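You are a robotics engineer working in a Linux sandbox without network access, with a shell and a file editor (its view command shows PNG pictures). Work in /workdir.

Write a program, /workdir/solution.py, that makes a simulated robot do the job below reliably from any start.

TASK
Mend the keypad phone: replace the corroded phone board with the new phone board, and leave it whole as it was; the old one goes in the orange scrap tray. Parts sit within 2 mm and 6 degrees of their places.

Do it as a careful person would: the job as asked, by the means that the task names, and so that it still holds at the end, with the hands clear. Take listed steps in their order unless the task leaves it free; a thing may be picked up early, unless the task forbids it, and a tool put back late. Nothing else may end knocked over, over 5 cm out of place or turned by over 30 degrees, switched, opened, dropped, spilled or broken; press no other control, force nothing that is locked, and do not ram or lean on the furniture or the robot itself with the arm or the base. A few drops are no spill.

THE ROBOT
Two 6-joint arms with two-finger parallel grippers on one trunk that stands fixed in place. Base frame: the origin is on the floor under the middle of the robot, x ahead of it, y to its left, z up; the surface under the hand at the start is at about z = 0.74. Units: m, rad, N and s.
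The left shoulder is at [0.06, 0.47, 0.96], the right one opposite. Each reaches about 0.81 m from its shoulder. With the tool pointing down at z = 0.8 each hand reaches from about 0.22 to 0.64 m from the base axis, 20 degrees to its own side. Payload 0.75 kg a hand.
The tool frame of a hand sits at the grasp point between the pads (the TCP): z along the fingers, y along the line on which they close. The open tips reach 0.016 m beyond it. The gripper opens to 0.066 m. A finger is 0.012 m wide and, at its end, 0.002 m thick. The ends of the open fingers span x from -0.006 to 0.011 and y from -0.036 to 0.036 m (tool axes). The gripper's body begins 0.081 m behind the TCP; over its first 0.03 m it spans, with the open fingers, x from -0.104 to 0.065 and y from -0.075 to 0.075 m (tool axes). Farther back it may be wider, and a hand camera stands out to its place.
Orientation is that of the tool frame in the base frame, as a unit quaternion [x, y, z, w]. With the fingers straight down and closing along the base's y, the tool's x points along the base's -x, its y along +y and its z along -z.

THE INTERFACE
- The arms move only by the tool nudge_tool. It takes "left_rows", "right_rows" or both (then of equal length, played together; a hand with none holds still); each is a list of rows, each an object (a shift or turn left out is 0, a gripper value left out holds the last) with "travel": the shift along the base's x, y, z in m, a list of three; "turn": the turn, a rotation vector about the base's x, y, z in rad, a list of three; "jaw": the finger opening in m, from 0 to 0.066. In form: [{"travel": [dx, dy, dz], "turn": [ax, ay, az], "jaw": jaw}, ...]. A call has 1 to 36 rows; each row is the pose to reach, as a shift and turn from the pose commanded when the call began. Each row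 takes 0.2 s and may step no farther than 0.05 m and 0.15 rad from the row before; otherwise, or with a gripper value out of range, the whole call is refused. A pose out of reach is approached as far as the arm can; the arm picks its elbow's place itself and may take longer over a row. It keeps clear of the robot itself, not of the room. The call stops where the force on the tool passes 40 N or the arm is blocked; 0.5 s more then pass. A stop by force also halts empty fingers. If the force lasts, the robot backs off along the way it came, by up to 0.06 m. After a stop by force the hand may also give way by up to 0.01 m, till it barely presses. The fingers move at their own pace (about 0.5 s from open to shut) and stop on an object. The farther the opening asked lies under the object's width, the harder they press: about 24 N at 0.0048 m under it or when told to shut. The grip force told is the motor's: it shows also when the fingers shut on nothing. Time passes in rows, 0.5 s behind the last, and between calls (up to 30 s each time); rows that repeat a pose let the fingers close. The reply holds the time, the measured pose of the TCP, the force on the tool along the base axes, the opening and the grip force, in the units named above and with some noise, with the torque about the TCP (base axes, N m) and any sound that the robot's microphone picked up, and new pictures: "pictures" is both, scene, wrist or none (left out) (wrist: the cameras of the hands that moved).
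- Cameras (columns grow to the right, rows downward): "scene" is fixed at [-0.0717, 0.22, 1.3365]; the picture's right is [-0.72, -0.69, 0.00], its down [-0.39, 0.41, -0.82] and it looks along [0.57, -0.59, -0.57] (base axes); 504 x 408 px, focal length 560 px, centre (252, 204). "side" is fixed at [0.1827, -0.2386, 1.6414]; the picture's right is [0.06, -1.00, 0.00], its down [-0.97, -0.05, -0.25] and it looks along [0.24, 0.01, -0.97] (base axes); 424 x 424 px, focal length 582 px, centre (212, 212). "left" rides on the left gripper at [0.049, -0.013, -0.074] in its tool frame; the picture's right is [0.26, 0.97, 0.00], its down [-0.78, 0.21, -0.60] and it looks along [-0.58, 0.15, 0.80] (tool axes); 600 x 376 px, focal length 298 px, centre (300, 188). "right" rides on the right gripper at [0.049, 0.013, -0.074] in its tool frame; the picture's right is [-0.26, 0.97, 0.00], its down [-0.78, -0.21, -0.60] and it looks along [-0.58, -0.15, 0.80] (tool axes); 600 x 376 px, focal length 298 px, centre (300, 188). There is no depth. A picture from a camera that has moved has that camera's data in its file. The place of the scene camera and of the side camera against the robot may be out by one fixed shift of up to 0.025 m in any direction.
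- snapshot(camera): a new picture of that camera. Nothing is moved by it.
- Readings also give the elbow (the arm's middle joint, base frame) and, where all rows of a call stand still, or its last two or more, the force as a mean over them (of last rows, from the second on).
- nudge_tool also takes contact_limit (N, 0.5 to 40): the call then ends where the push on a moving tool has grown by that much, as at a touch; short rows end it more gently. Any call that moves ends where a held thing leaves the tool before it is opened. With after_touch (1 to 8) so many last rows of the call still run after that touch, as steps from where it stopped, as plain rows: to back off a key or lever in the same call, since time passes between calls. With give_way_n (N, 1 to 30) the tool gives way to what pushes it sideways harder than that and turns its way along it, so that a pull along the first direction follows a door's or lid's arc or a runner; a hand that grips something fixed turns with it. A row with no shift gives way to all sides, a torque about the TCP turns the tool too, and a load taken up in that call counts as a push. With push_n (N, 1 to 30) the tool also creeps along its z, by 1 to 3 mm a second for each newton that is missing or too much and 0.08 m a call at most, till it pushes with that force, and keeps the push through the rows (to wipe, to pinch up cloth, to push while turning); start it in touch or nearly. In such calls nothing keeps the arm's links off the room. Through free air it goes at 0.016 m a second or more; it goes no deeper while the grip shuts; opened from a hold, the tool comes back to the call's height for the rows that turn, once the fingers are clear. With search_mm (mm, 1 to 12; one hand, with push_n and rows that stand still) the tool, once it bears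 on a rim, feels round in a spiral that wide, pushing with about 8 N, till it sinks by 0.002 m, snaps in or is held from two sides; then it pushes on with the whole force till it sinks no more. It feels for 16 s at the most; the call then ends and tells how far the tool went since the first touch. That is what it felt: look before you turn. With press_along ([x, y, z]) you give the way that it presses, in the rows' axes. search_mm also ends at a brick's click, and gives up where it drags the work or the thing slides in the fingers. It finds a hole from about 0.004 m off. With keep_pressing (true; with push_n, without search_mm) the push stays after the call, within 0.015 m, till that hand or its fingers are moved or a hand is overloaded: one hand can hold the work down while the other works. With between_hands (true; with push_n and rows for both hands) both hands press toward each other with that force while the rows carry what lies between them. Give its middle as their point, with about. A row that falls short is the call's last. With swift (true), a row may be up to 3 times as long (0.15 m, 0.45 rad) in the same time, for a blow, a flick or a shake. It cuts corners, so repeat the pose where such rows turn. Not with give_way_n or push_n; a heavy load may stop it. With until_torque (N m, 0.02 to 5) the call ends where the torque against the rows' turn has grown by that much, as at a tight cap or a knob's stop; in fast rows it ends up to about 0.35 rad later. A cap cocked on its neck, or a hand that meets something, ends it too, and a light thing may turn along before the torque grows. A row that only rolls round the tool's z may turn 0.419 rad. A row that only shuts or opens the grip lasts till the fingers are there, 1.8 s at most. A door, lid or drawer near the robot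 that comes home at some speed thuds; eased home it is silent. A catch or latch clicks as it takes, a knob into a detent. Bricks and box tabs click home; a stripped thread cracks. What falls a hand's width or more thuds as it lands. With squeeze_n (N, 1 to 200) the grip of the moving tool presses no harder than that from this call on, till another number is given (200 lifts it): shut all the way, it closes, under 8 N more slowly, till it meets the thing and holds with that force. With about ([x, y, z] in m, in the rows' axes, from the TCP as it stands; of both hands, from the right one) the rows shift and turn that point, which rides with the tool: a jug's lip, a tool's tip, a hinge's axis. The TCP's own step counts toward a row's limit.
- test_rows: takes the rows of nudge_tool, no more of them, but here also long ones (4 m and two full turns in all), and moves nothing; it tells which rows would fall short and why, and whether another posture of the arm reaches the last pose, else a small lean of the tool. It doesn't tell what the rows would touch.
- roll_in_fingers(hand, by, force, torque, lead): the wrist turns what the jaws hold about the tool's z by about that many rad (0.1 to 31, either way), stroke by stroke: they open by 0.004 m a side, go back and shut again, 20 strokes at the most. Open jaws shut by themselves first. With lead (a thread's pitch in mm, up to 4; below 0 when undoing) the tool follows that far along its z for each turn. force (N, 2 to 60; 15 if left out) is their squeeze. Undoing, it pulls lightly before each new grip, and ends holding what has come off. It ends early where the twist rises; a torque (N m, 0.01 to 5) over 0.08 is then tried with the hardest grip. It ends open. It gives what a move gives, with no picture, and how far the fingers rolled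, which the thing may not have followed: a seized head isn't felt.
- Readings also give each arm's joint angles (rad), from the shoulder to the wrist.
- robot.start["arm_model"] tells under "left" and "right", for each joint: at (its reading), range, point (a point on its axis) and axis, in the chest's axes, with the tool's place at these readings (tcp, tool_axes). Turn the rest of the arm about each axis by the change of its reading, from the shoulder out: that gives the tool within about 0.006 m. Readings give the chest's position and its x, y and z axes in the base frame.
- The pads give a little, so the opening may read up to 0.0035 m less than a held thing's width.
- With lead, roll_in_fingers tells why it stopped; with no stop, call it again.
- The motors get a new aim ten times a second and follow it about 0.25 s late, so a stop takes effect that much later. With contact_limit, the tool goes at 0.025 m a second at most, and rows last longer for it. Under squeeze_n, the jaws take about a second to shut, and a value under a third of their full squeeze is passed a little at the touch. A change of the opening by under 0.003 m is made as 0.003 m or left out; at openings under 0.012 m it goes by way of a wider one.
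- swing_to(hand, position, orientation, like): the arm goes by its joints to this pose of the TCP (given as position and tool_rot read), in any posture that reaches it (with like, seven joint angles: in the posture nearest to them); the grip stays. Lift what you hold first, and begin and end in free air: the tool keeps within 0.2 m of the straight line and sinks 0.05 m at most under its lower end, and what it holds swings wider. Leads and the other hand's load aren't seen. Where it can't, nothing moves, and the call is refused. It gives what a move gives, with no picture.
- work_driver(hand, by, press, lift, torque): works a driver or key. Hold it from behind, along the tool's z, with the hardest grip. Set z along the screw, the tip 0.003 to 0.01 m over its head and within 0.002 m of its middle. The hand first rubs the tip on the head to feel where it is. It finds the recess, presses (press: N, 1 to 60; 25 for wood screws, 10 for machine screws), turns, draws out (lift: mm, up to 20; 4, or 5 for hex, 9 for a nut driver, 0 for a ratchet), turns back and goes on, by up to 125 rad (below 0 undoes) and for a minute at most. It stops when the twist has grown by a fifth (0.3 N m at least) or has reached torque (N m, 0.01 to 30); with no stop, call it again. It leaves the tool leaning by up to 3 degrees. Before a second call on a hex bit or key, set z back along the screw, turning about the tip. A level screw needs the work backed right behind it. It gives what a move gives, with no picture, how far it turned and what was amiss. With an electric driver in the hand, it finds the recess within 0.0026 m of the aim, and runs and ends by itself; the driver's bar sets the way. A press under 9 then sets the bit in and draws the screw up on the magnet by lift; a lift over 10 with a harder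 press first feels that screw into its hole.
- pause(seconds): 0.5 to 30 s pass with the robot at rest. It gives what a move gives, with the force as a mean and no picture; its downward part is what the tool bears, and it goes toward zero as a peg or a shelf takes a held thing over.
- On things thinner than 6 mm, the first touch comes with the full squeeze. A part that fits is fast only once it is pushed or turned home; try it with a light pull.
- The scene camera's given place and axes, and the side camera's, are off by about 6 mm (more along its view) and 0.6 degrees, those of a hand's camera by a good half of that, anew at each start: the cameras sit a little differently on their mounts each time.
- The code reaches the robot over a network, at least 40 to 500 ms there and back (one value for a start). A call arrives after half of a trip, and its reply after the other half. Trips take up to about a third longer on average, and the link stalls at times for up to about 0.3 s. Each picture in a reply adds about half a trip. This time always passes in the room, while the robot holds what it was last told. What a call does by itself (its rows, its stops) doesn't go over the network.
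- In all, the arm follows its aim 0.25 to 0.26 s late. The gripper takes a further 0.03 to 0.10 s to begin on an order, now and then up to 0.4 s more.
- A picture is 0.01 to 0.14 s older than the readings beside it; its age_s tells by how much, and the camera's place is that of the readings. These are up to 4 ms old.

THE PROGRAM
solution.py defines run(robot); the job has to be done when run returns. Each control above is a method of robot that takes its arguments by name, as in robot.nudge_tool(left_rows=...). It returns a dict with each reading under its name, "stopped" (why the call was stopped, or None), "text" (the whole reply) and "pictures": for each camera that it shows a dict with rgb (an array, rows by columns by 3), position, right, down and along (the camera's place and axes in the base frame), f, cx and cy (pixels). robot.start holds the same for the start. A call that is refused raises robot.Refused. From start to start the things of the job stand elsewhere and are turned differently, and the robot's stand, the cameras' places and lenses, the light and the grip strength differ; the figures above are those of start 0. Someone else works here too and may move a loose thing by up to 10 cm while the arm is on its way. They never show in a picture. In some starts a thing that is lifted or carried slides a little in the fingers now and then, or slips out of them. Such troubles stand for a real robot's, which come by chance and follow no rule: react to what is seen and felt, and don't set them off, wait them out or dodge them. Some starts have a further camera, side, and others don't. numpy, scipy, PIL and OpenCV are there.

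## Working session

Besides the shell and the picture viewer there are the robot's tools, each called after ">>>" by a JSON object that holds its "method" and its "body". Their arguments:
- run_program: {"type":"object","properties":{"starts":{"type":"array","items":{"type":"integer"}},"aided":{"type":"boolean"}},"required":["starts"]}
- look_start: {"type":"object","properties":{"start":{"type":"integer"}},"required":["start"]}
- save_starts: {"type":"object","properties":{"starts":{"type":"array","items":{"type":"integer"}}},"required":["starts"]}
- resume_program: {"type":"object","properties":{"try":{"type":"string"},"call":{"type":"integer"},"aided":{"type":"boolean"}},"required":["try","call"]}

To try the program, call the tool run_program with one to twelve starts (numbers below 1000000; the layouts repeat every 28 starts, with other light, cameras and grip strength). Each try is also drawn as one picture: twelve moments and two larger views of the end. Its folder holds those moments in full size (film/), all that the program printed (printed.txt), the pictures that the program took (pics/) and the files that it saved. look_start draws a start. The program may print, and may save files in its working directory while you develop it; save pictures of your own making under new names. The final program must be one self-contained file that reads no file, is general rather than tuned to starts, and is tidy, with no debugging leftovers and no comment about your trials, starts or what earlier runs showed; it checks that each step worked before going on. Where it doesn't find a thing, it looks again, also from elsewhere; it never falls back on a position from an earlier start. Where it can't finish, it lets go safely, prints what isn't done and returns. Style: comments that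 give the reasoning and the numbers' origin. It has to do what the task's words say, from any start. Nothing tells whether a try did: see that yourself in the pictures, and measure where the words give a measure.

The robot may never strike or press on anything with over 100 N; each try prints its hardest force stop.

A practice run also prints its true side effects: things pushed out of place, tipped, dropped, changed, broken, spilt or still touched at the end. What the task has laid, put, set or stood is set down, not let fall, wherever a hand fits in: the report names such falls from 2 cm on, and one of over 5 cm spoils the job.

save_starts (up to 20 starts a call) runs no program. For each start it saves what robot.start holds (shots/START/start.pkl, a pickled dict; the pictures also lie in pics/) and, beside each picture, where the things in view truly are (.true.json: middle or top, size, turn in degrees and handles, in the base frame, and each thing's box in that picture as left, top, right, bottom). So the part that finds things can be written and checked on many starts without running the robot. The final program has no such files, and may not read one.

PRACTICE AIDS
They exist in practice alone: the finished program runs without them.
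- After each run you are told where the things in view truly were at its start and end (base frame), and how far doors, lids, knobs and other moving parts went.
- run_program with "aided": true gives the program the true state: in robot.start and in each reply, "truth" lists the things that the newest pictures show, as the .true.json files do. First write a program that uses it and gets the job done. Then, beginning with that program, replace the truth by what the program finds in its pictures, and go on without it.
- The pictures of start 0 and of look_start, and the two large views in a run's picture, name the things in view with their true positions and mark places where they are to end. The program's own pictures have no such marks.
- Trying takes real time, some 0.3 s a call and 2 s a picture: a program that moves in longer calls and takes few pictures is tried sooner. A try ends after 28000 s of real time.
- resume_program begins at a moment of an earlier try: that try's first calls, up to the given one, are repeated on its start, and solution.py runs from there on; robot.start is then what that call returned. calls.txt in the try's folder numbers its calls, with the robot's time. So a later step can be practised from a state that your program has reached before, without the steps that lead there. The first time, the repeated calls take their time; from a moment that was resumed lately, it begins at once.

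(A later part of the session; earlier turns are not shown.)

```bash
cd /workdir && cat src/bench.py src/models.py
```

```text
# ---------------------------------------------------------------- seeing
TABLE = 0.74


def uncovered(edges, eye, blocks):
    """The model points that none of these upright blocks hides from the eye."""
    sight = eye - edges[:, PLACE]
    keep = np.ones(len(edges), bool)
    for corners in blocks:
        low, high = corners.min(0), corners.max(0)
        for z in (low[2], high[2]):
            rise = (z - edges[:, 2]).clip(0)[:, None]
            crossing = edges[:, :2] + sight[:, :2] * rise / sight[:, 2:]
            inside = np.all((crossing > low[:2] - 0.5 * MM) & (crossing < high[:2] + 0.5 * MM), 1)
            keep &= ~(inside & (edges[:, 2] < high[2] - 0.1 * MM))
    return edges[keep]


class Eyes:
    """Measures the things with the wrist camera.

    The readings are off by some mm and degrees, but steadily so around any one
    posture. So each thing is measured anew, against the hand, before it is used.
    """

    def __init__(self, robot):
        self.robot, self.arm = robot, Arm(robot)
        self.hand_cam = HAND_CAM
        self.gain = None
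        self.view = None
        self.held, self.hand_part = None, None

    def camera(self):
        return self.arm.hand() @ self.hand_cam

    def look(self):
        """A new picture, with the fingers and their load masked and the table's grey made 140."""
        self.view = view = View(self.robot.snapshot(camera="right")["pictures"]["right"])
        for side in (1, -1):
            corners = finger_corners(self.arm.width(), side)
            view.hidden |= view.outline(carry(inv(self.hand_cam), corners))
        if self.gain is None:
            self.gain = 140 / np.median(view.rgb[view.hidden == 0], axis=0)
        view.rgb *= self.gain
        if self.held:
            self.check_hold()

    def measure_mount(self):
        """Fit the outlines of the fingers, which tell the camera's place on the hand."""
        bare = copy.copy(self.view)
        bare.hidden = np.zeros_like(bare.hidden)
        return bare.fit(finger_edges(self.arm.width()), inv(HAND_CAM), spread(3, 3.5, 0.25, 0.25),
                        reaches=(25, 16, 10, 6, 3, 2, 2))

    def accepts(self, thing, fit, span):
        """A wide search meets more chance likenesses, so it asks for more."""
        if fit.hits < 25 or fit.share < max(thing.least_share, 0.76 * (span > 0.05)):
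            return False
        if not thing.tint:
            return True
        points, test = thing.tint
        pixels = self.view.project(carry(fit.pose, points))
        pixels = pixels[self.view.shows(pixels)]
        return len(pixels) < 40 or test(self.view.sample(pixels[None])[0])

    def match(self, thing, edges, guess, doubt, span=0.0, turn=0.0):
        """The best fit of a model near a guess, or within span and turn of it, if any."""
        view, cam_guess = self.view, inv(self.camera()) @ guess
        doubt = np.minimum(doubt, thing.most_doubt)
        fits = [view.fit(edges, cam_guess, doubt, reaches=(6, 4, 3, 2, 2))]
        if span:
            pixel = np.linalg.norm(cam_guess[:3, 3]) / view.f
            starts = view.search(edges, cam_guess, span, turn, max(1.5 * pixel, span / 130))
            fits += [view.fit(edges, start, doubt) for start in starts]
        fits = [fit for fit in fits if self.accepts(thing, fit, span)]
        return max(fits, key=lambda fit: fit.hits * fit.share, default=None)

    def edges_of(self, thing, without=()):
        """What shows of a thing and of the parts on it; those named in without only hide."""
        eye = (inv(thing.pose) @ self.camera())[:3, 3]
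        layers = [(thing, np.eye(4)), *thing.load.items()]
        blocks = [carry(spot, layer.corners) for layer, spot in layers]
        return np.vstack([uncovered(moved(layer.edges, spot), eye, blocks[k + 1:])
                          for k, (layer, spot) in enumerate(layers) if layer not in without])

    def measure(self, thing, doubt, span=0.0, turn=0.0, without=()):
        """Update a thing's pose from the newest picture; tells whether it was seen."""
        fit = self.match(thing, self.edges_of(thing, without), thing.pose, doubt, span, turn)
        if fit:
            thing.pose = self.camera() @ fit.pose
        return fit is not None

    def level_by(self, thing):
        """What stands level shows how the hand truly leans."""
        seen = inv(self.camera()) @ thing.pose
        self.arm.correct(np.cross(thing.pose[:3, 2], (0, 0, 1)))
        thing.pose = self.camera() @ seen

    def grips(self, part):
        """The pads give by about 0.8 mm; on anything else the jaws stop farther off."""
        return -2.5 * MM < self.arm.width() - part.width < 1.2 * MM

    def check_hold(self):
        """Measure how the held part lies in the fingers, and mask it in the view."""
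        part, view = self.held, self.view
        if not self.grips(part):
            raise Mishap(f"the {part.name} is not between the fingers")
        guess = self.arm.hand() @ self.hand_part
        fit = self.match(part, part.edges, guess, spread(1, 0.5, 1, 1))
        if not fit or fit.share < 0.8:
            # It may have slid. Glare costs points too, so another pose has to be clearly better.
            other = self.match(part, part.edges, guess, spread(3, 3, 6, 3), 15 * MM, 6 * DEG)
            if other and (not fit or other.hits > 1.12 * fit.hits):
                fit = other
        if not fit:
            raise Mishap(f"the {part.name} is not seen in the fingers")
        self.hand_part = self.hand_cam @ fit.pose
        part.pose = self.arm.hand() @ self.hand_part
        mask = view.outline(carry(fit.pose, part.corners), margin=2)
        for window in part.windows:
            upper, lower = (view.outline(carry(fit.pose, window[k::2]), 0) for k in (0, 1))
            mask &= 1 - cv2.erode(upper & lower, np.ones((5, 5)))
        view.hidden |= mask


# ---------------------------------------------------------------- the things
# All measures are in mm and come from fitting each model to a dozen wrist
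# pictures from different sides. The parts are drawn where they sit in the
# phone: x from the middle of the back shell toward the earpiece, z from the table.

# The wrist camera in the hand frame; its true place is measured at each start.
HAND_CAM = pose((-0.04516, 0.01296, 0.0906), (2.0492, 1.5777, 0.5222))


def finger_edges(opening):
    """The end and the two slanting outlines of each finger, in the hand frame."""
    edges = []
    for side in (1, -1):
        y = side * opening / MM / 2
        far, up_far = np.array([4.75, y, 0]), np.array([3.43, side * 0.91, 10])
        near, up_near = np.array([-5.07, y + side * 2.07, 0]), np.array([-2.1, side * 4.1, 10])
        edges += [slanted((-3.75, y, 0), (3.75, y, 0), (0, -side, -1), DARK, 10),
                  slanted(far + 0.1 * up_far, far + 2 * up_far, (1, 0, -0.3), DARK, 20),
                  slanted(near + 0.1 * up_near, near + 2 * up_near, (-1, 0, -0.3), DARK, 20)]
    return np.vstack(edges)


def finger_corners(opening, side):
    """Points whose hull covers one finger in the wrist picture."""
    y = opening / MM / 2
    corners = [(-4.75, y, 0), (4.75, y, 0), (-5.07, y + 2.1, 0), (4.75, y + 2.1, 0),
               (-16.6, y + 24.6, 55), (23.6, y + 5, 55), (-16.6, y + 3, 55),
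               (23.6, y + 60, 55), (-16.6, y + 60, 62)]
    return np.array(corners) * (MM, side * MM, MM)


COVER_WINDOWS = [(7.41, 40.7, 16.25), (-51.32, -10.32, 18.43)]  # from x, to x, half width


def cover_edges():
    edges = [box(-59.46, 59.46, -25.82, 25.82, 45.75, RED, ONLY_FAR, corner=9)]
    for x0, x1, y in COVER_WINDOWS:
        edges.append(box(x0, x1, -y, y, 46.6, RED, ONLY_FAR, corner=1.5, hole=True))
    return np.vstack(edges)


def keypad_edges():
    """Call keys, ring key, key block, mat, the twelve keys and the two pin holes."""
    top = 46.6
    edges = [box(4.2, 6.25, 7.85, 13.85, top, GREEN, step=0.8, corner=0.5),
             box(4.2, 6.25, -13.85, -7.85, top, RED, step=0.8, corner=0.5),
             box(3.07, 13.1, -4.68, 4.68, top, LIGHT, corner=2.7, step=1),
             box(-23.1, 15.4, -17.25, 17.25, 46.1, DARK, 5.1, corner=3),
             box(-25.8, 25.8, -21.46, 21.46, 41.0, EITHER, ONLY_FAR, corner=4, step=2.5)]
    for x in -1.37 - 5.72 * np.arange(4):
        for y in (-10.64, 0, 10.64):
            edges.append(box(x - 2.43, x + 2.43, y - 4.71, y + 4.71, top, LIGHT, corner=1.5, step=3))
    edges += [ring(22.5, y, 1.86, 41.0, EITHER) for y in (-18, 18)]
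    return moved(np.vstack(edges), at_mm(-27))


def screen_edges():
    """White frame, black glass, and the orange strip that tells which end is which."""
    edges = [box(-21, 21, -19, 19, 44.4, LIGHT, ONLY_FAR, corner=1.5),
             box(-15.8, 19.33, -17.3, 17.3, 44.4, DARK, corner=1),
             box(-20.76, -16.6, -11.85, 11.85, 44.4, ORANGE, step=1, sides="NRL")]
    return moved(np.vstack(edges), at_mm(21.8))


def earpiece_edges():
    """Only the dark grille counts: the frame mirrors what is around it."""
    return moved(box(-2.38, 2.38, -5.92, 5.92, 44.6, DARK, corner=0.5, step=0.6), at_mm(49.9))


def board_edges(clean):
    """Outline, pin holes, the guides of the screen and, if clean, the key contacts."""
    top, metal = 39.0, tuple(-c for c in PURPLE)
    outline = box(-54.15, 55.8, -21.5, 21.5, top, PURPLE, 2, corner=5, step=2, sides="NRL")
    edges = [line((55.8, y), (55.8, y + 9), top, PURPLE, 2) for y in (-17, 8)]
    for x in (4.8, 40.2):
        outline = outline[abs(outline[:, 0] / MM - x) > 4.5]
        edges += [line((x - 2.5 * side, 19.45 * side), (x + 2.5 * side, 19.45 * side), top, metal)
                  for side in (1, -1)]
    edges += [box(x, x + 2.2, -10.9, 10.9, 41, metal, 2, sides="NF") for x in (-1.65, 43.35)]
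    edges += [ring(-4.5, y, 1.83, top, PURPLE, count=8, hole=True) for y in (-18, 18)]
    if clean:
        contacts = [(-49.05 + 7.65 * k, y) for k in range(4) for y in (-12.4, 0, 12.4)]
        contacts += [(x, y) for x in (-18.75, -12.3) for y in (-14.45, 14.45)] + [(-15.55, 0)]
        edges += [ring(x, y, 3.02, top, GOLD, count=8) for x, y in contacts]
    return np.vstack([outline, *edges])


def shell_edges():
    """The back shell with its three gold contacts, and the holder's jaws and plate."""
    edges = [box(-59, 59, -25.57, 25.57, 33.04, DARK, ONLY_FAR, corner=10, step=2, sides="RL"),
             box(-69.83, -60, -14.9, 14.9, 31.68, DARK, ONLY_FAR, corner=1, sides="NRL"),
             box(60, 69.83, -14.9, 14.9, 31.68, DARK, ONLY_FAR, corner=1, sides="FRL"),
             box(-83.25, 83.25, -47.29, 47.29, 11.74, EITHER, ONLY_FAR, corner=8, step=2, sides="RL")]
    for y in (-43, 33):
        edges.append(box(-83.25, 83.25, y, y + 10, 11.74, EITHER, ONLY_FAR, 0, 1, sides="NF"))
    for y in (2.96, 7.44, 11.92):
        edges.append(box(-16.03, -11.89, y - 1.05, y + 1.05, 37.38, (0.5, 0.5, 0), 0, 0.5, 1))
    for quadrant in range(4):
        angle = (np.linspace(15, 75, 4) + 90 * quadrant) * DEG
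        out = np.c_[np.cos(angle), np.sin(angle)]
        edges.append(edge_rows(np.sign(out) * (51.35, 17.83) + 7.73 * out, out, 32.87, DARK, ONLY_FAR))
    return np.vstack(edges)


def rest_edges(colour, half):
    """A strip of 30 wide with two rails whose tops are lighter than their sides."""
    edges = [box(1.15 - half, half - 1.15, -14.62, 14.62, 6.5, colour, 6.5, corner=4, step=step, sides=sides)
             for sides, step in (("RL", 5), ("NF", 1))]
    for y in (-11.84, 7.11):
        edges.append(box(3 - half, half - 3, y, y + 4.73, 12, LIGHT, corner=1, step=5, sides="RL"))
    return np.vstack(edges)


def tray_edges():
    return box(-75, 75, -37.5, 37.5, 21.5, ORANGE, 18.2, corner=9, step=1.5)


def block(x0, x1, y, z0, z1):
    return np.array([(x, side * y, z) for x in (x0, x1) for side in (1, -1) for z in (z0, z1)]) * MM


def patch(x0, x1, y, z):
    """A grid of points on a level face, for sampling its colour."""
    return np.array([(x, w, z) for x in np.linspace(x0, x1, 20) for w in np.linspace(-y, y, 10)]) * MM


def colourless(rgb):
    """The green and the blue rest have the grey one's shape, but over twice this chroma."""
    return np.median(np.ptp(rgb, axis=1) / rgb.max(1).clip(1)) < 0.25


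def orange(rgb):
    """Even with a board in it, over a third of the tray's floor shows."""
    return np.mean((rgb[:, 2] < 0.6 * rgb[:, 0]) & (rgb[:, 1] > 1.15 * rgb[:, 2])) > 0.25


def corroded(rgb):
    """Corrosion is pale green and brown; a sound board is purple, with more blue than green."""
    return np.mean(rgb[:, 1] > rgb[:, 2] + 3) > 0.15


class Thing:
    """Something to be seen. Its own frame lies at origin in the frame it is drawn in.

    tint: points and a test of their colours, for things that share their shape.
    """

    def __init__(self, name, edges, extent, origin=(0, 0, 0), tint=None):
        self.name = name
        self.seat = at_mm(*origin)
        self.edges = moved(edges, inv(self.seat))
        self.corners = carry(inv(self.seat), block(*extent))
        self.bottom, self.top = self.corners[:, 2].min(), self.corners[:, 2].max()
        self.tint = tint and (carry(inv(self.seat), tint[0]), tint[1])
        self.pose = None
        self.most_doubt = np.inf
        self.least_share = 0.66  # right fits agree in 0.8 to 1 of their points, wrong ones in under 0.6
        self.load = {}  # the parts that lie on it, lowest first, and where


class Part(Thing):
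    """A part of the phone. Its own frame lies at grip, where the finger ends take it.

    width and squeeze: what the jaws meet (mm) and how hard they hold (N).
    guides: how far above its seat the part meets its pins, tabs or rim (mm).
    proud: how high its highest corner may read over its seat (mm). Seated parts
    read up to 1 mm, the cover 1.9; caught on a guide they read 0.6 more at least.
    slack: how much lower the finger ends may reach before they land on something (mm).
    facing: the hand's turn against the part. With half a turn, the 0.104 m of
    the gripper's body point to the robot, clear of the leaflet behind the work.
    """

    def __init__(self, name, edges, extent, grip, width, squeeze, guides, proud, slack, facing, tint=None):
        super().__init__(name, edges, extent, grip, tint)
        self.width, self.guides, self.proud, self.slack = np.array([width, guides, proud, slack]) * MM
        self.squeeze, self.facing = squeeze, facing
        self.windows = []


def make_parts():
    """The old board, the new board, the screen, the earpiece, the keypad and the cover."""
    boards = [Part(name, board_edges(clean), (-54.3, 55.7, 21.5, 36, 41), grip=(-4.5, 0, 36.5),
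                   width=43, squeeze=24, guides=4.5, proud=1.7, slack=2, facing=math.pi,
                   tint=(patch(6, 38, 14, 39), lambda rgb, clean=clean: corroded(rgb) != clean))
              for name, clean in (("old board", False), ("new board", True))]
    screen = Part("screen", screen_edges(), (0.8, 42.8, 19, 39, 44.4), grip=(21.8, 0, 40.6),
                  width=38, squeeze=15, guides=1.5, proud=1.2, slack=2.1, facing=math.pi)
    screen.least_share = 0.6  # the lamp's glare on the glass hides up to a quarter of the points
    earpiece = Part("earpiece", earpiece_edges(), (45.9, 53.9, 8, 39, 44.6), grip=(50.7, 0, 41.8),
                    width=16, squeeze=10, guides=2, proud=1.2, slack=1.6, facing=math.pi)
    # The grille is too small to tell its height and tilt, so these stay as they were known.
    # Its two long sides alone make 0.75 of its points, and any dark stripe has those.
    earpiece.most_doubt, earpiece.least_share = spread(9, 0.05, 0.1, 9), 0.85
    keypad = Part("keypad", keypad_edges(), (-52.8, -1.2, 21.5, 39, 46.6), grip=(-29, 0, 42.9),
                  width=34.8, squeeze=15, guides=3, proud=1.4, slack=1.6, facing=0)
    cover = Part("front cover", cover_edges(), (-59.5, 59.5, 25.9, 34.2, 46.6), grip=(0, 0, 39.5),
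                 width=51.8, squeeze=24, guides=3, proud=2.3, slack=4, facing=0)
    cover.windows = [carry(inv(cover.seat), block(*window, 44.6, 46.6)) for window in COVER_WINDOWS]
    return *boards, screen, earpiece, keypad, cover
```

```bash
cd /workdir && cat src/geom.py src/arm.py
```

```text
import copy
import functools
import math

import cv2
import numpy as np
from scipy import ndimage, special
from scipy.spatial.transform import Rotation

MM = 0.001
DEG = math.pi / 180


# ---------------------------------------------------------------- frames
# A pose is a 4 x 4 matrix. "a_b" is frame b as seen from frame a.

def pose(shift=(0, 0, 0), turn=(0, 0, 0)):
    """The pose with this origin and this rotation vector."""
    out = np.eye(4)
    out[:3, :3] = Rotation.from_rotvec(turn).as_matrix()
    out[:3, 3] = shift
    return out


def at_mm(x=0.0, y=0.0, z=0.0, yaw=0.0):
    return pose((x * MM, y * MM, z * MM), (0, 0, yaw))


def inv(a_b):
    out = np.eye(4)
    out[:3, :3] = a_b[:3, :3].T
    out[:3, 3] = -a_b[:3, :3].T @ a_b[:3, 3]
    return out


def carry(a_b, points):
    return np.asarray(points) @ a_b[:3, :3].T + a_b[:3, 3]


def turn_of(a_b):
    return Rotation.from_matrix(a_b[:3, :3]).as_rotvec()


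def yaw_of(a_b):
    return math.atan2(a_b[1, 0], a_b[0, 0])


def six(a_b):
    return np.r_[a_b[:3, 3], turn_of(a_b)]


def spread(xy, z, tilt, yaw):
    """Standard deviations of a pose in its own axes, from mm and degrees."""
    return np.array([xy * MM, xy * MM, z * MM, tilt * DEG, tilt * DEG, yaw * DEG])


# ---------------------------------------------------------------- edge models
# Colour weights: the weighted sum of r, g, b is higher inside an outline than
# outside. Differences of channels ignore shadows and glare on grey things.
RED = (1.0, -0.5, -0.5)
PURPLE = (0.3, -1.0, 0.7)
GOLD = (0.6, 0.4, -1.0)
GREEN = (-0.6, 1.0, -0.4)
BLUE = (-1.0, 0.2, 0.8)
ORANGE = (1.0, 0.0, -1.0)
LIGHT = (1 / 3, 1 / 3, 1 / 3)
DARK = (-1 / 3, -1 / 3, -1 / 3)
EITHER = (0.3, 0.4, 0.3)  # for bare metal, which is lighter or darker as the lamp falls

# An edge model is an array with a row for each sample point: place (3),
# outward normal (3), depth of the wall under the edge, colour weights (3),
# direction of the edge (3).
PLACE, NORMAL, WALL, COLOUR, RUN = slice(0, 3), slice(3, 6), 6, slice(7, 10), slice(10, 13)
ONLY_FAR = -1.0  # as a wall depth: use the edge only where its wall is hidden


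def edge_rows(points, normals, z, colour, wall):
    n = len(points)
    normals = np.c_[normals, np.zeros(n)]
    return np.c_[np.asarray(points) * MM, np.full(n, z * MM), normals, np.full(n, wall * MM),
                 np.tile(colour, (n, 1)), np.cross((0, 0, 1), normals)]


def slanted(a, b, outward, colour, count):
    """An edge between two points in space (mm)."""
    a, b = np.array(a, float) * MM, np.array(b, float) * MM
    points = a + np.outer((np.arange(count) + 0.5) / count, b - a)
    rest = np.r_[outward, 0, colour, (b - a) / np.linalg.norm(b - a)]
    return np.c_[points, np.tile(rest, (count, 1))]


def line(a, b, z, colour, wall=0.0, step=1.5):
    """A level edge from a to b (mm), with the coloured side on its left."""
    a, b = np.array(a, float), np.array(b, float)
    length = np.linalg.norm(b - a)
    n = max(2, round(length / step))
    points = a + np.outer((np.arange(n) + 0.5) / n, b - a)
    normal = np.array([b[1] - a[1], a[0] - b[0]]) / length
    return edge_rows(points, np.tile(normal, (n, 1)), z, colour, wall)


def box(x0, x1, y0, y1, z, colour, wall=0.0, corner=0.7, step=1.5, sides="NRFL", hole=False):
    """The straight sides (Near, Right, Far, Left) of a rectangle or of a hole."""
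    c = corner
    ends = {"N": ((x0, y1 - c), (x0, y0 + c)), "R": ((x0 + c, y0), (x1 - c, y0)),
            "F": ((x1, y0 + c), (x1, y1 - c)), "L": ((x1 - c, y1), (x0 + c, y1))}
    order = -1 if hole else 1
    return np.vstack([line(*ends[s][::order], z, colour, wall, step) for s in sides])


def ring(x, y, radius, z, colour, wall=0.0, count=10, hole=False):
    angle = np.arange(count) * 2 * math.pi / count
    out = np.c_[np.cos(angle), np.sin(angle)]
    return edge_rows((x, y) + radius * out, -out if hole else out, z, colour, wall)


def moved(edges, a_b):
    out = edges.copy()
    out[:, PLACE] = carry(a_b, edges[:, PLACE])
    for columns in (NORMAL, RUN):
        out[:, columns] = edges[:, columns] @ a_b[:3, :3].T
    return out


def outlines_from(eye, edges):
    """Where the model's colours end as seen from this point, and which points count."""
    place = edges[:, PLACE].copy()
    sight = eye - place
    facing = np.sum(sight * edges[:, NORMAL], 1) / np.linalg.norm(sight, axis=1)
    # A wall that faces the camera carries the colour down to its foot.
    place[:, 2] -= np.where(facing > 0, np.maximum(edges[:, WALL], 0), 0)
    return place, (edges[:, WALL] >= 0) | (facing < 0.03)


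# ---------------------------------------------------------------- pictures

class View:
    """One picture, and a mask of what the fingers and their load hide in it."""

    def __init__(self, picture):
        self.rgb = np.array(picture["rgb"], np.float32)
        self.f = picture["f"]
        self.centre = np.array([picture["cx"], picture["cy"]])
        self.hidden = np.zeros(self.rgb.shape[:2], np.uint8)

    def project(self, points):
        return self.centre + self.f * points[..., :2] / np.maximum(points[..., 2:], 1e-3)

    def sample(self, pixels, image=None):
        """Values at these places; the middle of the first pixel is (0.5, 0.5)."""
        grid = (pixels - 0.5).astype(np.float32)
        return cv2.remap(self.rgb if image is None else image, grid[..., 0], grid[..., 1],
                         cv2.INTER_LINEAR, borderMode=cv2.BORDER_REPLICATE)

    def shows(self, pixels):
        rows, columns = self.hidden.shape
        u, v = np.floor(pixels).astype(int).T
        inside = (u >= 3) & (u < columns - 3) & (v >= 3) & (v < rows - 3)
        return inside & (self.hidden[v.clip(0, rows - 1), u.clip(0, columns - 1)] == 0)

    def outline(self, points, margin=3):
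        """Mask of the convex hull of points that are given in the camera's frame."""
        mask = np.zeros_like(self.hidden)
        pixels = np.round(self.project(points).clip(-4000, 4000)).astype(np.int32)
        hull = cv2.convexHull(pixels)
        cv2.fillConvexPoly(mask, hull, 1)
        if margin:
            cv2.polylines(mask, [hull], True, 1, 2 * margin)
        return mask

    def from_above(self, cam_plane, half, cell):
        """A square of a plane as seen from above (rows along x), and where it shows."""
        ticks = np.arange(-half, half + 1) * cell
        grid = np.stack([*np.meshgrid(ticks, ticks, indexing="ij"), np.zeros((len(ticks),) * 2)], -1)
        pixels = self.project(carry(cam_plane, grid)).clip(-9, 9999)
        blur = 0.4 * cell * self.f / np.linalg.norm(cam_plane[:3, 3])
        picture = self.sample(pixels, cv2.GaussianBlur(self.rgb, (0, 0), blur))
        return picture, self.shows(pixels.reshape(-1, 2)).reshape(grid.shape[:2])

    def search(self, edges, guess, span, turn, cell, count=4):
        """The best matches of a level model within span and turn of the guess."""
        level = np.median(edges[:, 2])
        edges = edges[::math.ceil(len(edges) / 160)]
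        radius = np.linalg.norm(edges[:, :2], axis=1).max()
        reach, rim = math.ceil(span / cell), math.ceil((radius + 0.03) / cell)
        picture, shown = self.from_above(guess @ pose((0, 0, level)), reach + rim, cell)
        shown = cv2.erode(shown.astype(np.float32), np.ones((3, 3)))

        @functools.cache
        def response(colour, sector):
            """Near 1 by an edge of this colour and direction, near 0 in clutter."""
            signal = picture @ np.array(colour, np.float32)
            dx, dy = (cv2.Sobel(signal, -1, k, 1 - k, scale=-1 / 8) for k in (0, 1))
            cos, sin = math.cos(sector * math.pi / 8), math.sin(sector * math.pi / 8)
            fall = dx * cos + dy * sin
            fall = (abs(fall) if colour == EITHER else fall) - abs(dy * cos - dx * sin)
            edge = cv2.dilate(((fall - 1) / 6).clip(0, 1) * shown, np.ones((3, 3)))
            return (cv2.blur(edge, (3, 3)) - 0.7 * cv2.blur(edge, (17, 17))) * shown

        eye = inv(guess)[:3, 3]
        size = 2 * reach + 1
        best, best_yaw = np.full((size, size), -1.0), np.zeros((size, size))
        for yaw in np.linspace(-turn, turn, 2 * math.ceil(turn * radius / cell / 2) + 1):
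            turned = moved(edges, at_mm(yaw=yaw))
            place, usable = outlines_from(eye, turned)
            # Each point is carried along its line of sight into the rectified plane.
            flat = eye[:2] + (place - eye)[:, :2] * ((eye[2] - level) / (eye[2] - place[:, 2:]))
            corners = rim + np.round(flat / cell).astype(int).clip(-rim, rim)
            sectors = np.round(np.arctan2(turned[:, 4], turned[:, 3]) * 8 / math.pi) % 16
            total, seen = np.zeros((2, size, size), np.float32)
            for k in np.flatnonzero(usable):
                window = tuple(slice(c, c + size) for c in corners[k])
                total += response(tuple(turned[k, COLOUR]), sectors[k])[window]
                seen += shown[window]
            score = total / (0.6 * seen + 0.4 * usable.sum())
            best_yaw[score > best] = yaw
            best = np.maximum(best, score)
        matches = []
        for _ in range(count):
            i, j = np.unravel_index(best.argmax(), best.shape)
            shift = ((i - reach) * cell, (j - reach) * cell, 0)
            matches.append(guess @ pose(shift, (0, 0, best_yaw[i, j])))
            best[max(i - 4, 0):i + 5, max(j - 4, 0):j + 5] = -1
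        return matches

    def find_edges(self, edges, cam_thing, reach):
        """Seek each visible model point along its normal, within reach pixels.

        Gives the indices of the visible points, their places, their normals in
        the picture, the found places along these normals and the contrasts.
        """
        place, usable = outlines_from(inv(cam_thing)[:3, 3], edges)
        in_cam = carry(cam_thing, place)
        pixel = self.project(in_cam)
        index = np.flatnonzero(usable & (in_cam[:, 2] > 0.02) & self.shows(pixel))
        place, pixel, normal3 = place[index], pixel[index], edges[index, NORMAL]
        if len(index) == 0:
            return index, place, pixel, np.zeros(0), np.zeros(0)
        tangent = self.project(carry(cam_thing, place + 1e-4 * edges[index, RUN])) - pixel
        tangent /= np.linalg.norm(tangent, axis=1, keepdims=True)
        normal = tangent[:, ::-1] * (1, -1)
        outward = self.project(carry(cam_thing, place + 1e-4 * normal3)) - pixel
        normal *= np.sign(np.sum(normal * outward, 1, keepdims=True))
        steps = np.arange(-reach - 3, reach + 3.01, 0.5)
        lines = pixel[:, None] + steps[:, None] * normal[:, None]
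        rgb = sum(self.sample(lines + k * tangent[:, None]) for k in (-1, 0, 1)) / 3
        signal = np.einsum("nsc,nc->ns", rgb, edges[index, COLOUR])
        # The fall of the signal per pixel, smoothed over about the lens's blur.
        fall = -2 * ndimage.gaussian_filter1d(signal, 1.4, axis=1, order=1, mode="nearest")
        either = np.all(edges[index, COLOUR] == EITHER, 1)
        fall[either] = abs(fall[either])
        peak = (fall[:, 1:-1] >= fall[:, :-2]) & (fall[:, 1:-1] > fall[:, 2:])
        near = np.exp(-0.5 * (steps[1:-1] / (0.7 * reach)) ** 2) * (abs(steps[1:-1]) <= reach)
        merit = np.sqrt(fall[:, 1:-1].clip(0)) * peak * near
        best = merit.argmax(1) + 1
        rows = np.arange(len(index))
        before, top, after = (fall[rows, best + k] for k in (-1, 0, 1))
        bend = np.minimum(before - 2 * top + after, -1e-6)
        offset = steps[best] + 0.25 * ((before - after) / bend).clip(-1, 1)
        contrast = np.where(merit.max(1) > 0, top, 0)
        return index, place, normal, np.sum(normal * pixel, 1) + offset, contrast

    def fit(self, edges, guess, doubt, reaches=(8, 5, 3, 2, 2)):
        """Fit a model's pose in the camera's frame; guess and doubt are the prior."""
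        cam_thing = guess
        prior = np.diag(1 / doubt ** 2)
        for reach in reaches:
            index, place, normal, found, contrast = self.find_edges(edges, cam_thing, reach)
            if len(index) < 8:
                return Fit(cam_thing, 0, len(index), doubt)
            # Grain gives falls of up to about 1.5 grey levels per pixel.
            trust = ((contrast - 1.5) / 4).clip(0, 1)
            for scale in np.geomspace(reach, max(0.5, reach / 5), 4):
                in_cam = carry(cam_thing, place)
                miss = found - np.sum(normal * self.project(in_cam), 1)
                push = self.f / in_cam[:, 2:] * np.c_[
                    normal, -np.sum(normal * in_cam[:, :2], 1) / in_cam[:, 2]]
                push = push @ cam_thing[:3, :3]
                jacobian = np.c_[push, np.cross(place, push)]
                # Neighbouring points err alike, so each counts as good to 1 pixel.
                weight = trust / (1 + (miss / scale) ** 2) ** 2
                information = jacobian.T @ (weight[:, None] * jacobian) + prior
                pull = jacobian.T @ (weight * miss) - prior @ six(inv(guess) @ cam_thing)
                step = np.linalg.solve(information, pull)
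                cam_thing = cam_thing @ pose(step[:3], step[3:])
        hits = int(np.sum((abs(miss) < 1.0) & (trust > 0.3)))
        return Fit(cam_thing, hits, len(index), np.sqrt(np.diag(np.linalg.inv(information))))


class Fit:
    """A fitted pose, how many of the visible model points agree, and its doubt."""

    def __init__(self, cam_thing, hits, visible, doubt):
        self.pose, self.hits, self.doubt = cam_thing, hits, doubt
        self.share = hits / max(visible, 1)


# ---------------------------------------------------------------- the arm
# The hand frame has its origin between the ends of the fingers. With the
# fingers down its axes are the base's: x ahead, y along the jaws, z up.
TOOL_HAND = pose((0.0035, 0, 0.016), (0, math.pi, 0))
OPEN = 0.066
JOINTS = [0, 1, 3, 4, 5, 6]  # the third of the seven readings is no real joint
LIFT, ELBOW, ROLL = 1, 2, 5

# Friction holds each joint until its aim is this far away (rad), and each new
# aim scatters by the second amount; both come from stepping single joints.
STICTION = np.array([2.55, 0, 0, 2.9, 2.6, 3.0]) * 1e-3
SCATTER = np.array([1.5, 2.8, 3.3, 2.4, 3.1, 3.0]) * 1e-3
ENCODER_STEP = 1.53e-3
# The friction and the sag of shoulder and elbow grow with the lever on which the
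# hand's weight acts (rad per m); fitted to some hundred moves over the table.
LOADED_STICTION, SAG = 0.027, 0.04


class Mishap(Exception):
    """A step did not work; it may be tried again."""


def gap(a, b):
    """Shift and turn, in the base's axes, that lead from pose a to pose b."""
    return np.r_[b[:3, 3] - a[:3, 3], turn_of(b @ inv(a))]


def shifted(a, step):
    """Pose a after a shift (and turn) in the base's axes."""
    out = a.copy()
    out[:3, 3] += step[:3]
    if len(step) == 6:
        out[:3, :3] = Rotation.from_rotvec(step[3:]).as_matrix() @ a[:3, :3]
    return out


def raised(a, height):
    return shifted(a, (0, 0, height))


class Arm:
    """The right arm, driven so that the fingers come to rest where they are sent."""

    def __init__(self, robot):
        self.robot = robot
        self.reply = robot.start
        model, chest = robot.start["arm_model"]["right"], robot.start["chest position"]
        self.zero = np.array(model["at"])[JOINTS]
        self.points = np.array(model["point"])[JOINTS] + chest
        self.axes = np.array(model["axis"])[JOINTS]
        self.limits = np.array(model["range"])[JOINTS]
        axes = Rotation.from_matrix(np.array(model["tool_axes"]).T)
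        self.zero_hand = pose(np.add(model["tcp"], chest), axes.as_rotvec()) @ TOOL_HAND
        # The joint angles at which the present command would leave no friction.
        self.aim, self.aim_variance = self.joints(), np.full(6, 1e-4)
        self.sounds = []
        # The turn from the hand's attitude as read to its true one. It comes from
        # errors of the joints, so it is kept in axes that turn with the first one.
        self.lean = Rotation.identity()

    def joints(self):
        return np.array(self.reply["right_joint angles"])[JOINTS]

    def read(self):
        turn = Rotation.from_quat(self.reply["right_tool_rot"]).as_rotvec()
        return pose(self.reply["right_position"], turn) @ TOOL_HAND

    def hand(self):
        return shifted(self.read(), np.r_[0, 0, 0, self.swing().apply(self.lean.as_rotvec())])

    def swing(self):
        return Rotation.from_rotvec((0, 0, self.joints()[0]))

    def correct(self, turn):
        """Note that the hand is truly turned by this much more, about the base's axes."""
        self.lean = Rotation.from_rotvec(self.swing().inv().apply(turn)) * self.lean

    def width(self):
        return self.reply["right_width"]

    def force(self):
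        return np.array(self.reply.get("right_mean force", self.reply["right_ft_force"]))

    def bearing(self):
        """The upward force that the shoulder's lift motor shows, with its friction."""
        lever = self.forward(self.joints())[1][:, LIFT]
        return lever @ np.r_[self.force(), self.reply["right_ft_torque"]] / lever[2]

    def arc(self):
        """The shift of the hand per unit of rise when the lift joint moves alone."""
        lever = self.forward(self.joints())[1][:3, LIFT]
        return lever / lever[2]

    def forward(self, joints):
        """The hand's pose at these joint angles, and its Jacobian."""
        chain, axes, points = np.eye(4), [], []
        for point, axis, angle in zip(self.points, self.axes, joints - self.zero):
            axes.append(chain[:3, :3] @ axis)
            points.append(carry(chain, point))
            chain = chain @ pose(point, axis * angle) @ pose(-point)
        hand = chain @ self.zero_hand
        return hand, np.r_[np.cross(axes, hand[:3, 3] - np.array(points)).T, np.array(axes).T]

    def stiction(self, joints):
        return STICTION + LOADED_STICTION * abs(self.forward(joints)[1][2])

    def command(self, aim):
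        """The pose of the tool that has to be asked for so that it sags to this aim."""
        return self.forward(aim + SAG * self.forward(aim)[1][2])[0] @ inv(TOOL_HAND)

    def inverse(self, goal, joints):
        for _ in range(3):
            hand, jacobian = self.forward(joints)
            joints = joints + np.linalg.solve(jacobian, gap(hand, goal))
        return joints

    def solve(self, goal):
        """The joint angles for a pose, with the wrist's roll within half a turn; None if out of reach."""
        joints, now = self.joints(), self.hand()
        joints[ROLL] -= yaw_of(goal) - yaw_of(now)
        goal = shifted(self.forward(self.joints())[0], gap(now, goal))
        joints = self.inverse(goal, self.inverse(goal, joints))
        joints[ROLL] = (joints[ROLL] + math.pi) % (2 * math.pi) - math.pi
        free = np.all((joints > self.limits[:, 0] + 0.05) & (joints < self.limits[:, 1] - 0.05))
        # With the elbow straighter than 0.7 rad the hand no longer follows well.
        if free and joints[ELBOW] > 0.7 and np.linalg.norm(gap(self.forward(joints)[0], goal)) < 1 * MM:
            return joints
        return None

    def within_reach(self, goal):
        """The pose itself or, if it is too far, the same with the wrist leaning in."""
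        inward = np.cross(goal[:3, 3] - self.points[0], (0, 0, 1))
        for angle in range(0, 33, 2):
            leaning = shifted(goal, np.r_[0, 0, 0, angle * DEG * inward / np.linalg.norm(inward)])
            if self.solve(leaning) is not None:
                return leaning
        raise Mishap("the hand does not reach its goal")

    def roll_to(self, angle):
        """Turn the last joint alone; it cannot pass the half turn, so no short cut."""
        step = np.eye(6)[ROLL] * (angle - self.aim[ROLL]) / 2
        count = math.ceil(abs(step[ROLL]) / 0.14)
        for _ in range(2):
            self.send([self.aim + step * (k + 1) / count for k in (*range(count), count - 1)])

    def send(self, aims, jaw=None, touching=False, **options):
        """Play these joint aims as rows, and update the estimate of the aim."""
        before, origin = self.joints(), self.command(self.aim)
        rows = []
        for aim in aims:
            step = gap(origin, self.command(aim))
            rows.append({"travel": step[:3].tolist(), "turn": step[3:].tolist()})
            if jaw is not None:
                rows[-1]["jaw"] = float(np.clip(jaw, 0, OPEN))
        self.reply = self.robot.nudge_tool(right_rows=rows, pictures="none", **options)
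        if self.reply.get("heard"):
            self.sounds.append(self.reply["heard"])
        # A long move changes the sag by about 0.4 % of its length.
        self.aim_variance += 2e-4 ** 2 + (0.004 * np.linalg.norm(aims[-1] - self.aim)) ** 2
        self.aim = aims[-1]
        if self.reply["stopped"] or "out of reach" in self.reply["text"]:
            self.aim, self.aim_variance = self.joints(), np.full(6, 1e-4)
        elif not touching:
            self.learn_aim(self.joints() - before)
        if self.reply["stopped"]:
            raise Mishap("a move was stopped: " + self.reply["stopped"])

    def learn_aim(self, went):
        """A Kalman filter for each joint's aim.

        A joint that moved trails its aim by its stiction. One that stood still
        only tells that its aim is no farther than that, which cuts off the
        tail of the estimate.
        """
        slack, moved = self.aim - self.joints(), abs(went) > ENCODER_STEP / 2
        side = np.sign(np.where(moved, went, slack))
        sigma = np.sqrt(self.aim_variance + (1.35 * SCATTER) ** 2)
        excess = (side * slack - self.stiction(self.joints()) - ~moved * ENCODER_STEP / 2) / sigma
        tail = math.sqrt(2 / math.pi) / special.erfcx(excess.clip(-20) / math.sqrt(2))
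        self.aim = self.aim - side * np.where(moved, excess, tail) * self.aim_variance / sigma
        self.aim_variance *= 1 - np.where(moved, 1, tail * (tail - excess)) * self.aim_variance / sigma ** 2

    def path(self, goal, pace):
        """Joint aims along a straight line, each leading its joint by the stiction."""
        step = gap(self.hand(), goal)
        joints = self.joints()
        begin = self.forward(joints)[0]
        count = math.ceil(max(np.linalg.norm(step[:3]) / pace, np.linalg.norm(step[3:]) / 0.08, 1))
        count = min(count, 32)
        aims = []
        for k in range(1, count + 1):
            last, joints = joints, self.inverse(shifted(begin, step * k / count), joints)
            lead = ((joints - last) * count / SCATTER / 2).clip(-1, 1)
            aims.append(joints + lead * self.stiction(joints))
        return aims

    def move(self, goal, pace=0.025, **options):
        aims = self.path(goal, pace)
        self.send(aims + aims[-1:] * 2, **options)

    def settle(self, goal, xy=0.5 * MM, z=1.5 * MM, turn=0.6 * DEG, along=(0, 0, 1), tries=12):
        """Creep up to a pose, moving only those joints that are worth their scatter.

        The hand may end up to z higher or lower, on the line of direction along.
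        """
        scale = np.eye(6)
        scale[:2, 2] = -np.array(along[:2])
        scale /= np.array([xy, xy, z, turn, turn, turn])[:, None]
        for _ in range(tries):
            error = scale @ gap(self.hand(), goal)
            if np.all(abs(error) <= 1):
                break
            joints = self.joints()
            jacobian = scale @ self.forward(joints)[1]
            risk = np.sum((0.6 * SCATTER * jacobian) ** 2, 0)
            best = (math.inf, None)
            for code in range(1, 64):
                used = (code >> np.arange(6)) & 1 == 1
                step = np.zeros(6)
                step[used] = np.linalg.lstsq(jacobian[:, used], error, rcond=None)[0]
                cost = np.sum((error - jacobian @ step) ** 2) + risk[used].sum()
                best = min(best, (cost, step), key=lambda pair: pair[0])
            step = best[1]
            self.send([joints + step + np.sign(step) * (self.stiction(joints) - 0.7 * SCATTER)] * 2)

    def sink(self, depth):
        """Aim this far under the hand by the lift joint alone.

        Friction holds the other joints, so the hand keeps to one known arc.
        """
        aim = self.joints()
        step = -depth / self.forward(aim)[1][2, LIFT]
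        aim[LIFT] += step + np.sign(step) * self.stiction(aim)[LIFT]
        self.send([aim] * 3, touching=True)

    def deepen(self, depth):
        """Lower the aim farther along that arc."""
        step = -depth / self.forward(self.aim)[1][2, LIFT]
        self.send([self.aim + step * np.eye(6)[LIFT]] * 3, touching=True)

    def press(self, depth):
        """Lower the aim straight down; on something firm each mm adds about 1.6 N."""
        self.send([self.inverse(raised(self.forward(self.aim)[0], -depth), self.aim)] * 3, touching=True)

    def slide(self, shift):
        """Aim sideways, while the lift joint keeps up its pressure."""
        joints = self.joints()
        step = np.linalg.solve(self.forward(joints)[1], np.r_[shift[:2], 0, 0, 0, 0])
        aim = joints + step + (step / SCATTER).clip(-1, 1) * self.stiction(joints)
        aim[LIFT] = self.aim[LIFT] + step[LIFT]
        self.send([aim] * 3, touching=True)

    def relax(self):
        self.send([self.joints()] * 2, touching=True)

    def jaws(self, opening, **options):
        self.send([self.aim] * 6, jaw=opening, touching=True, **options)
```

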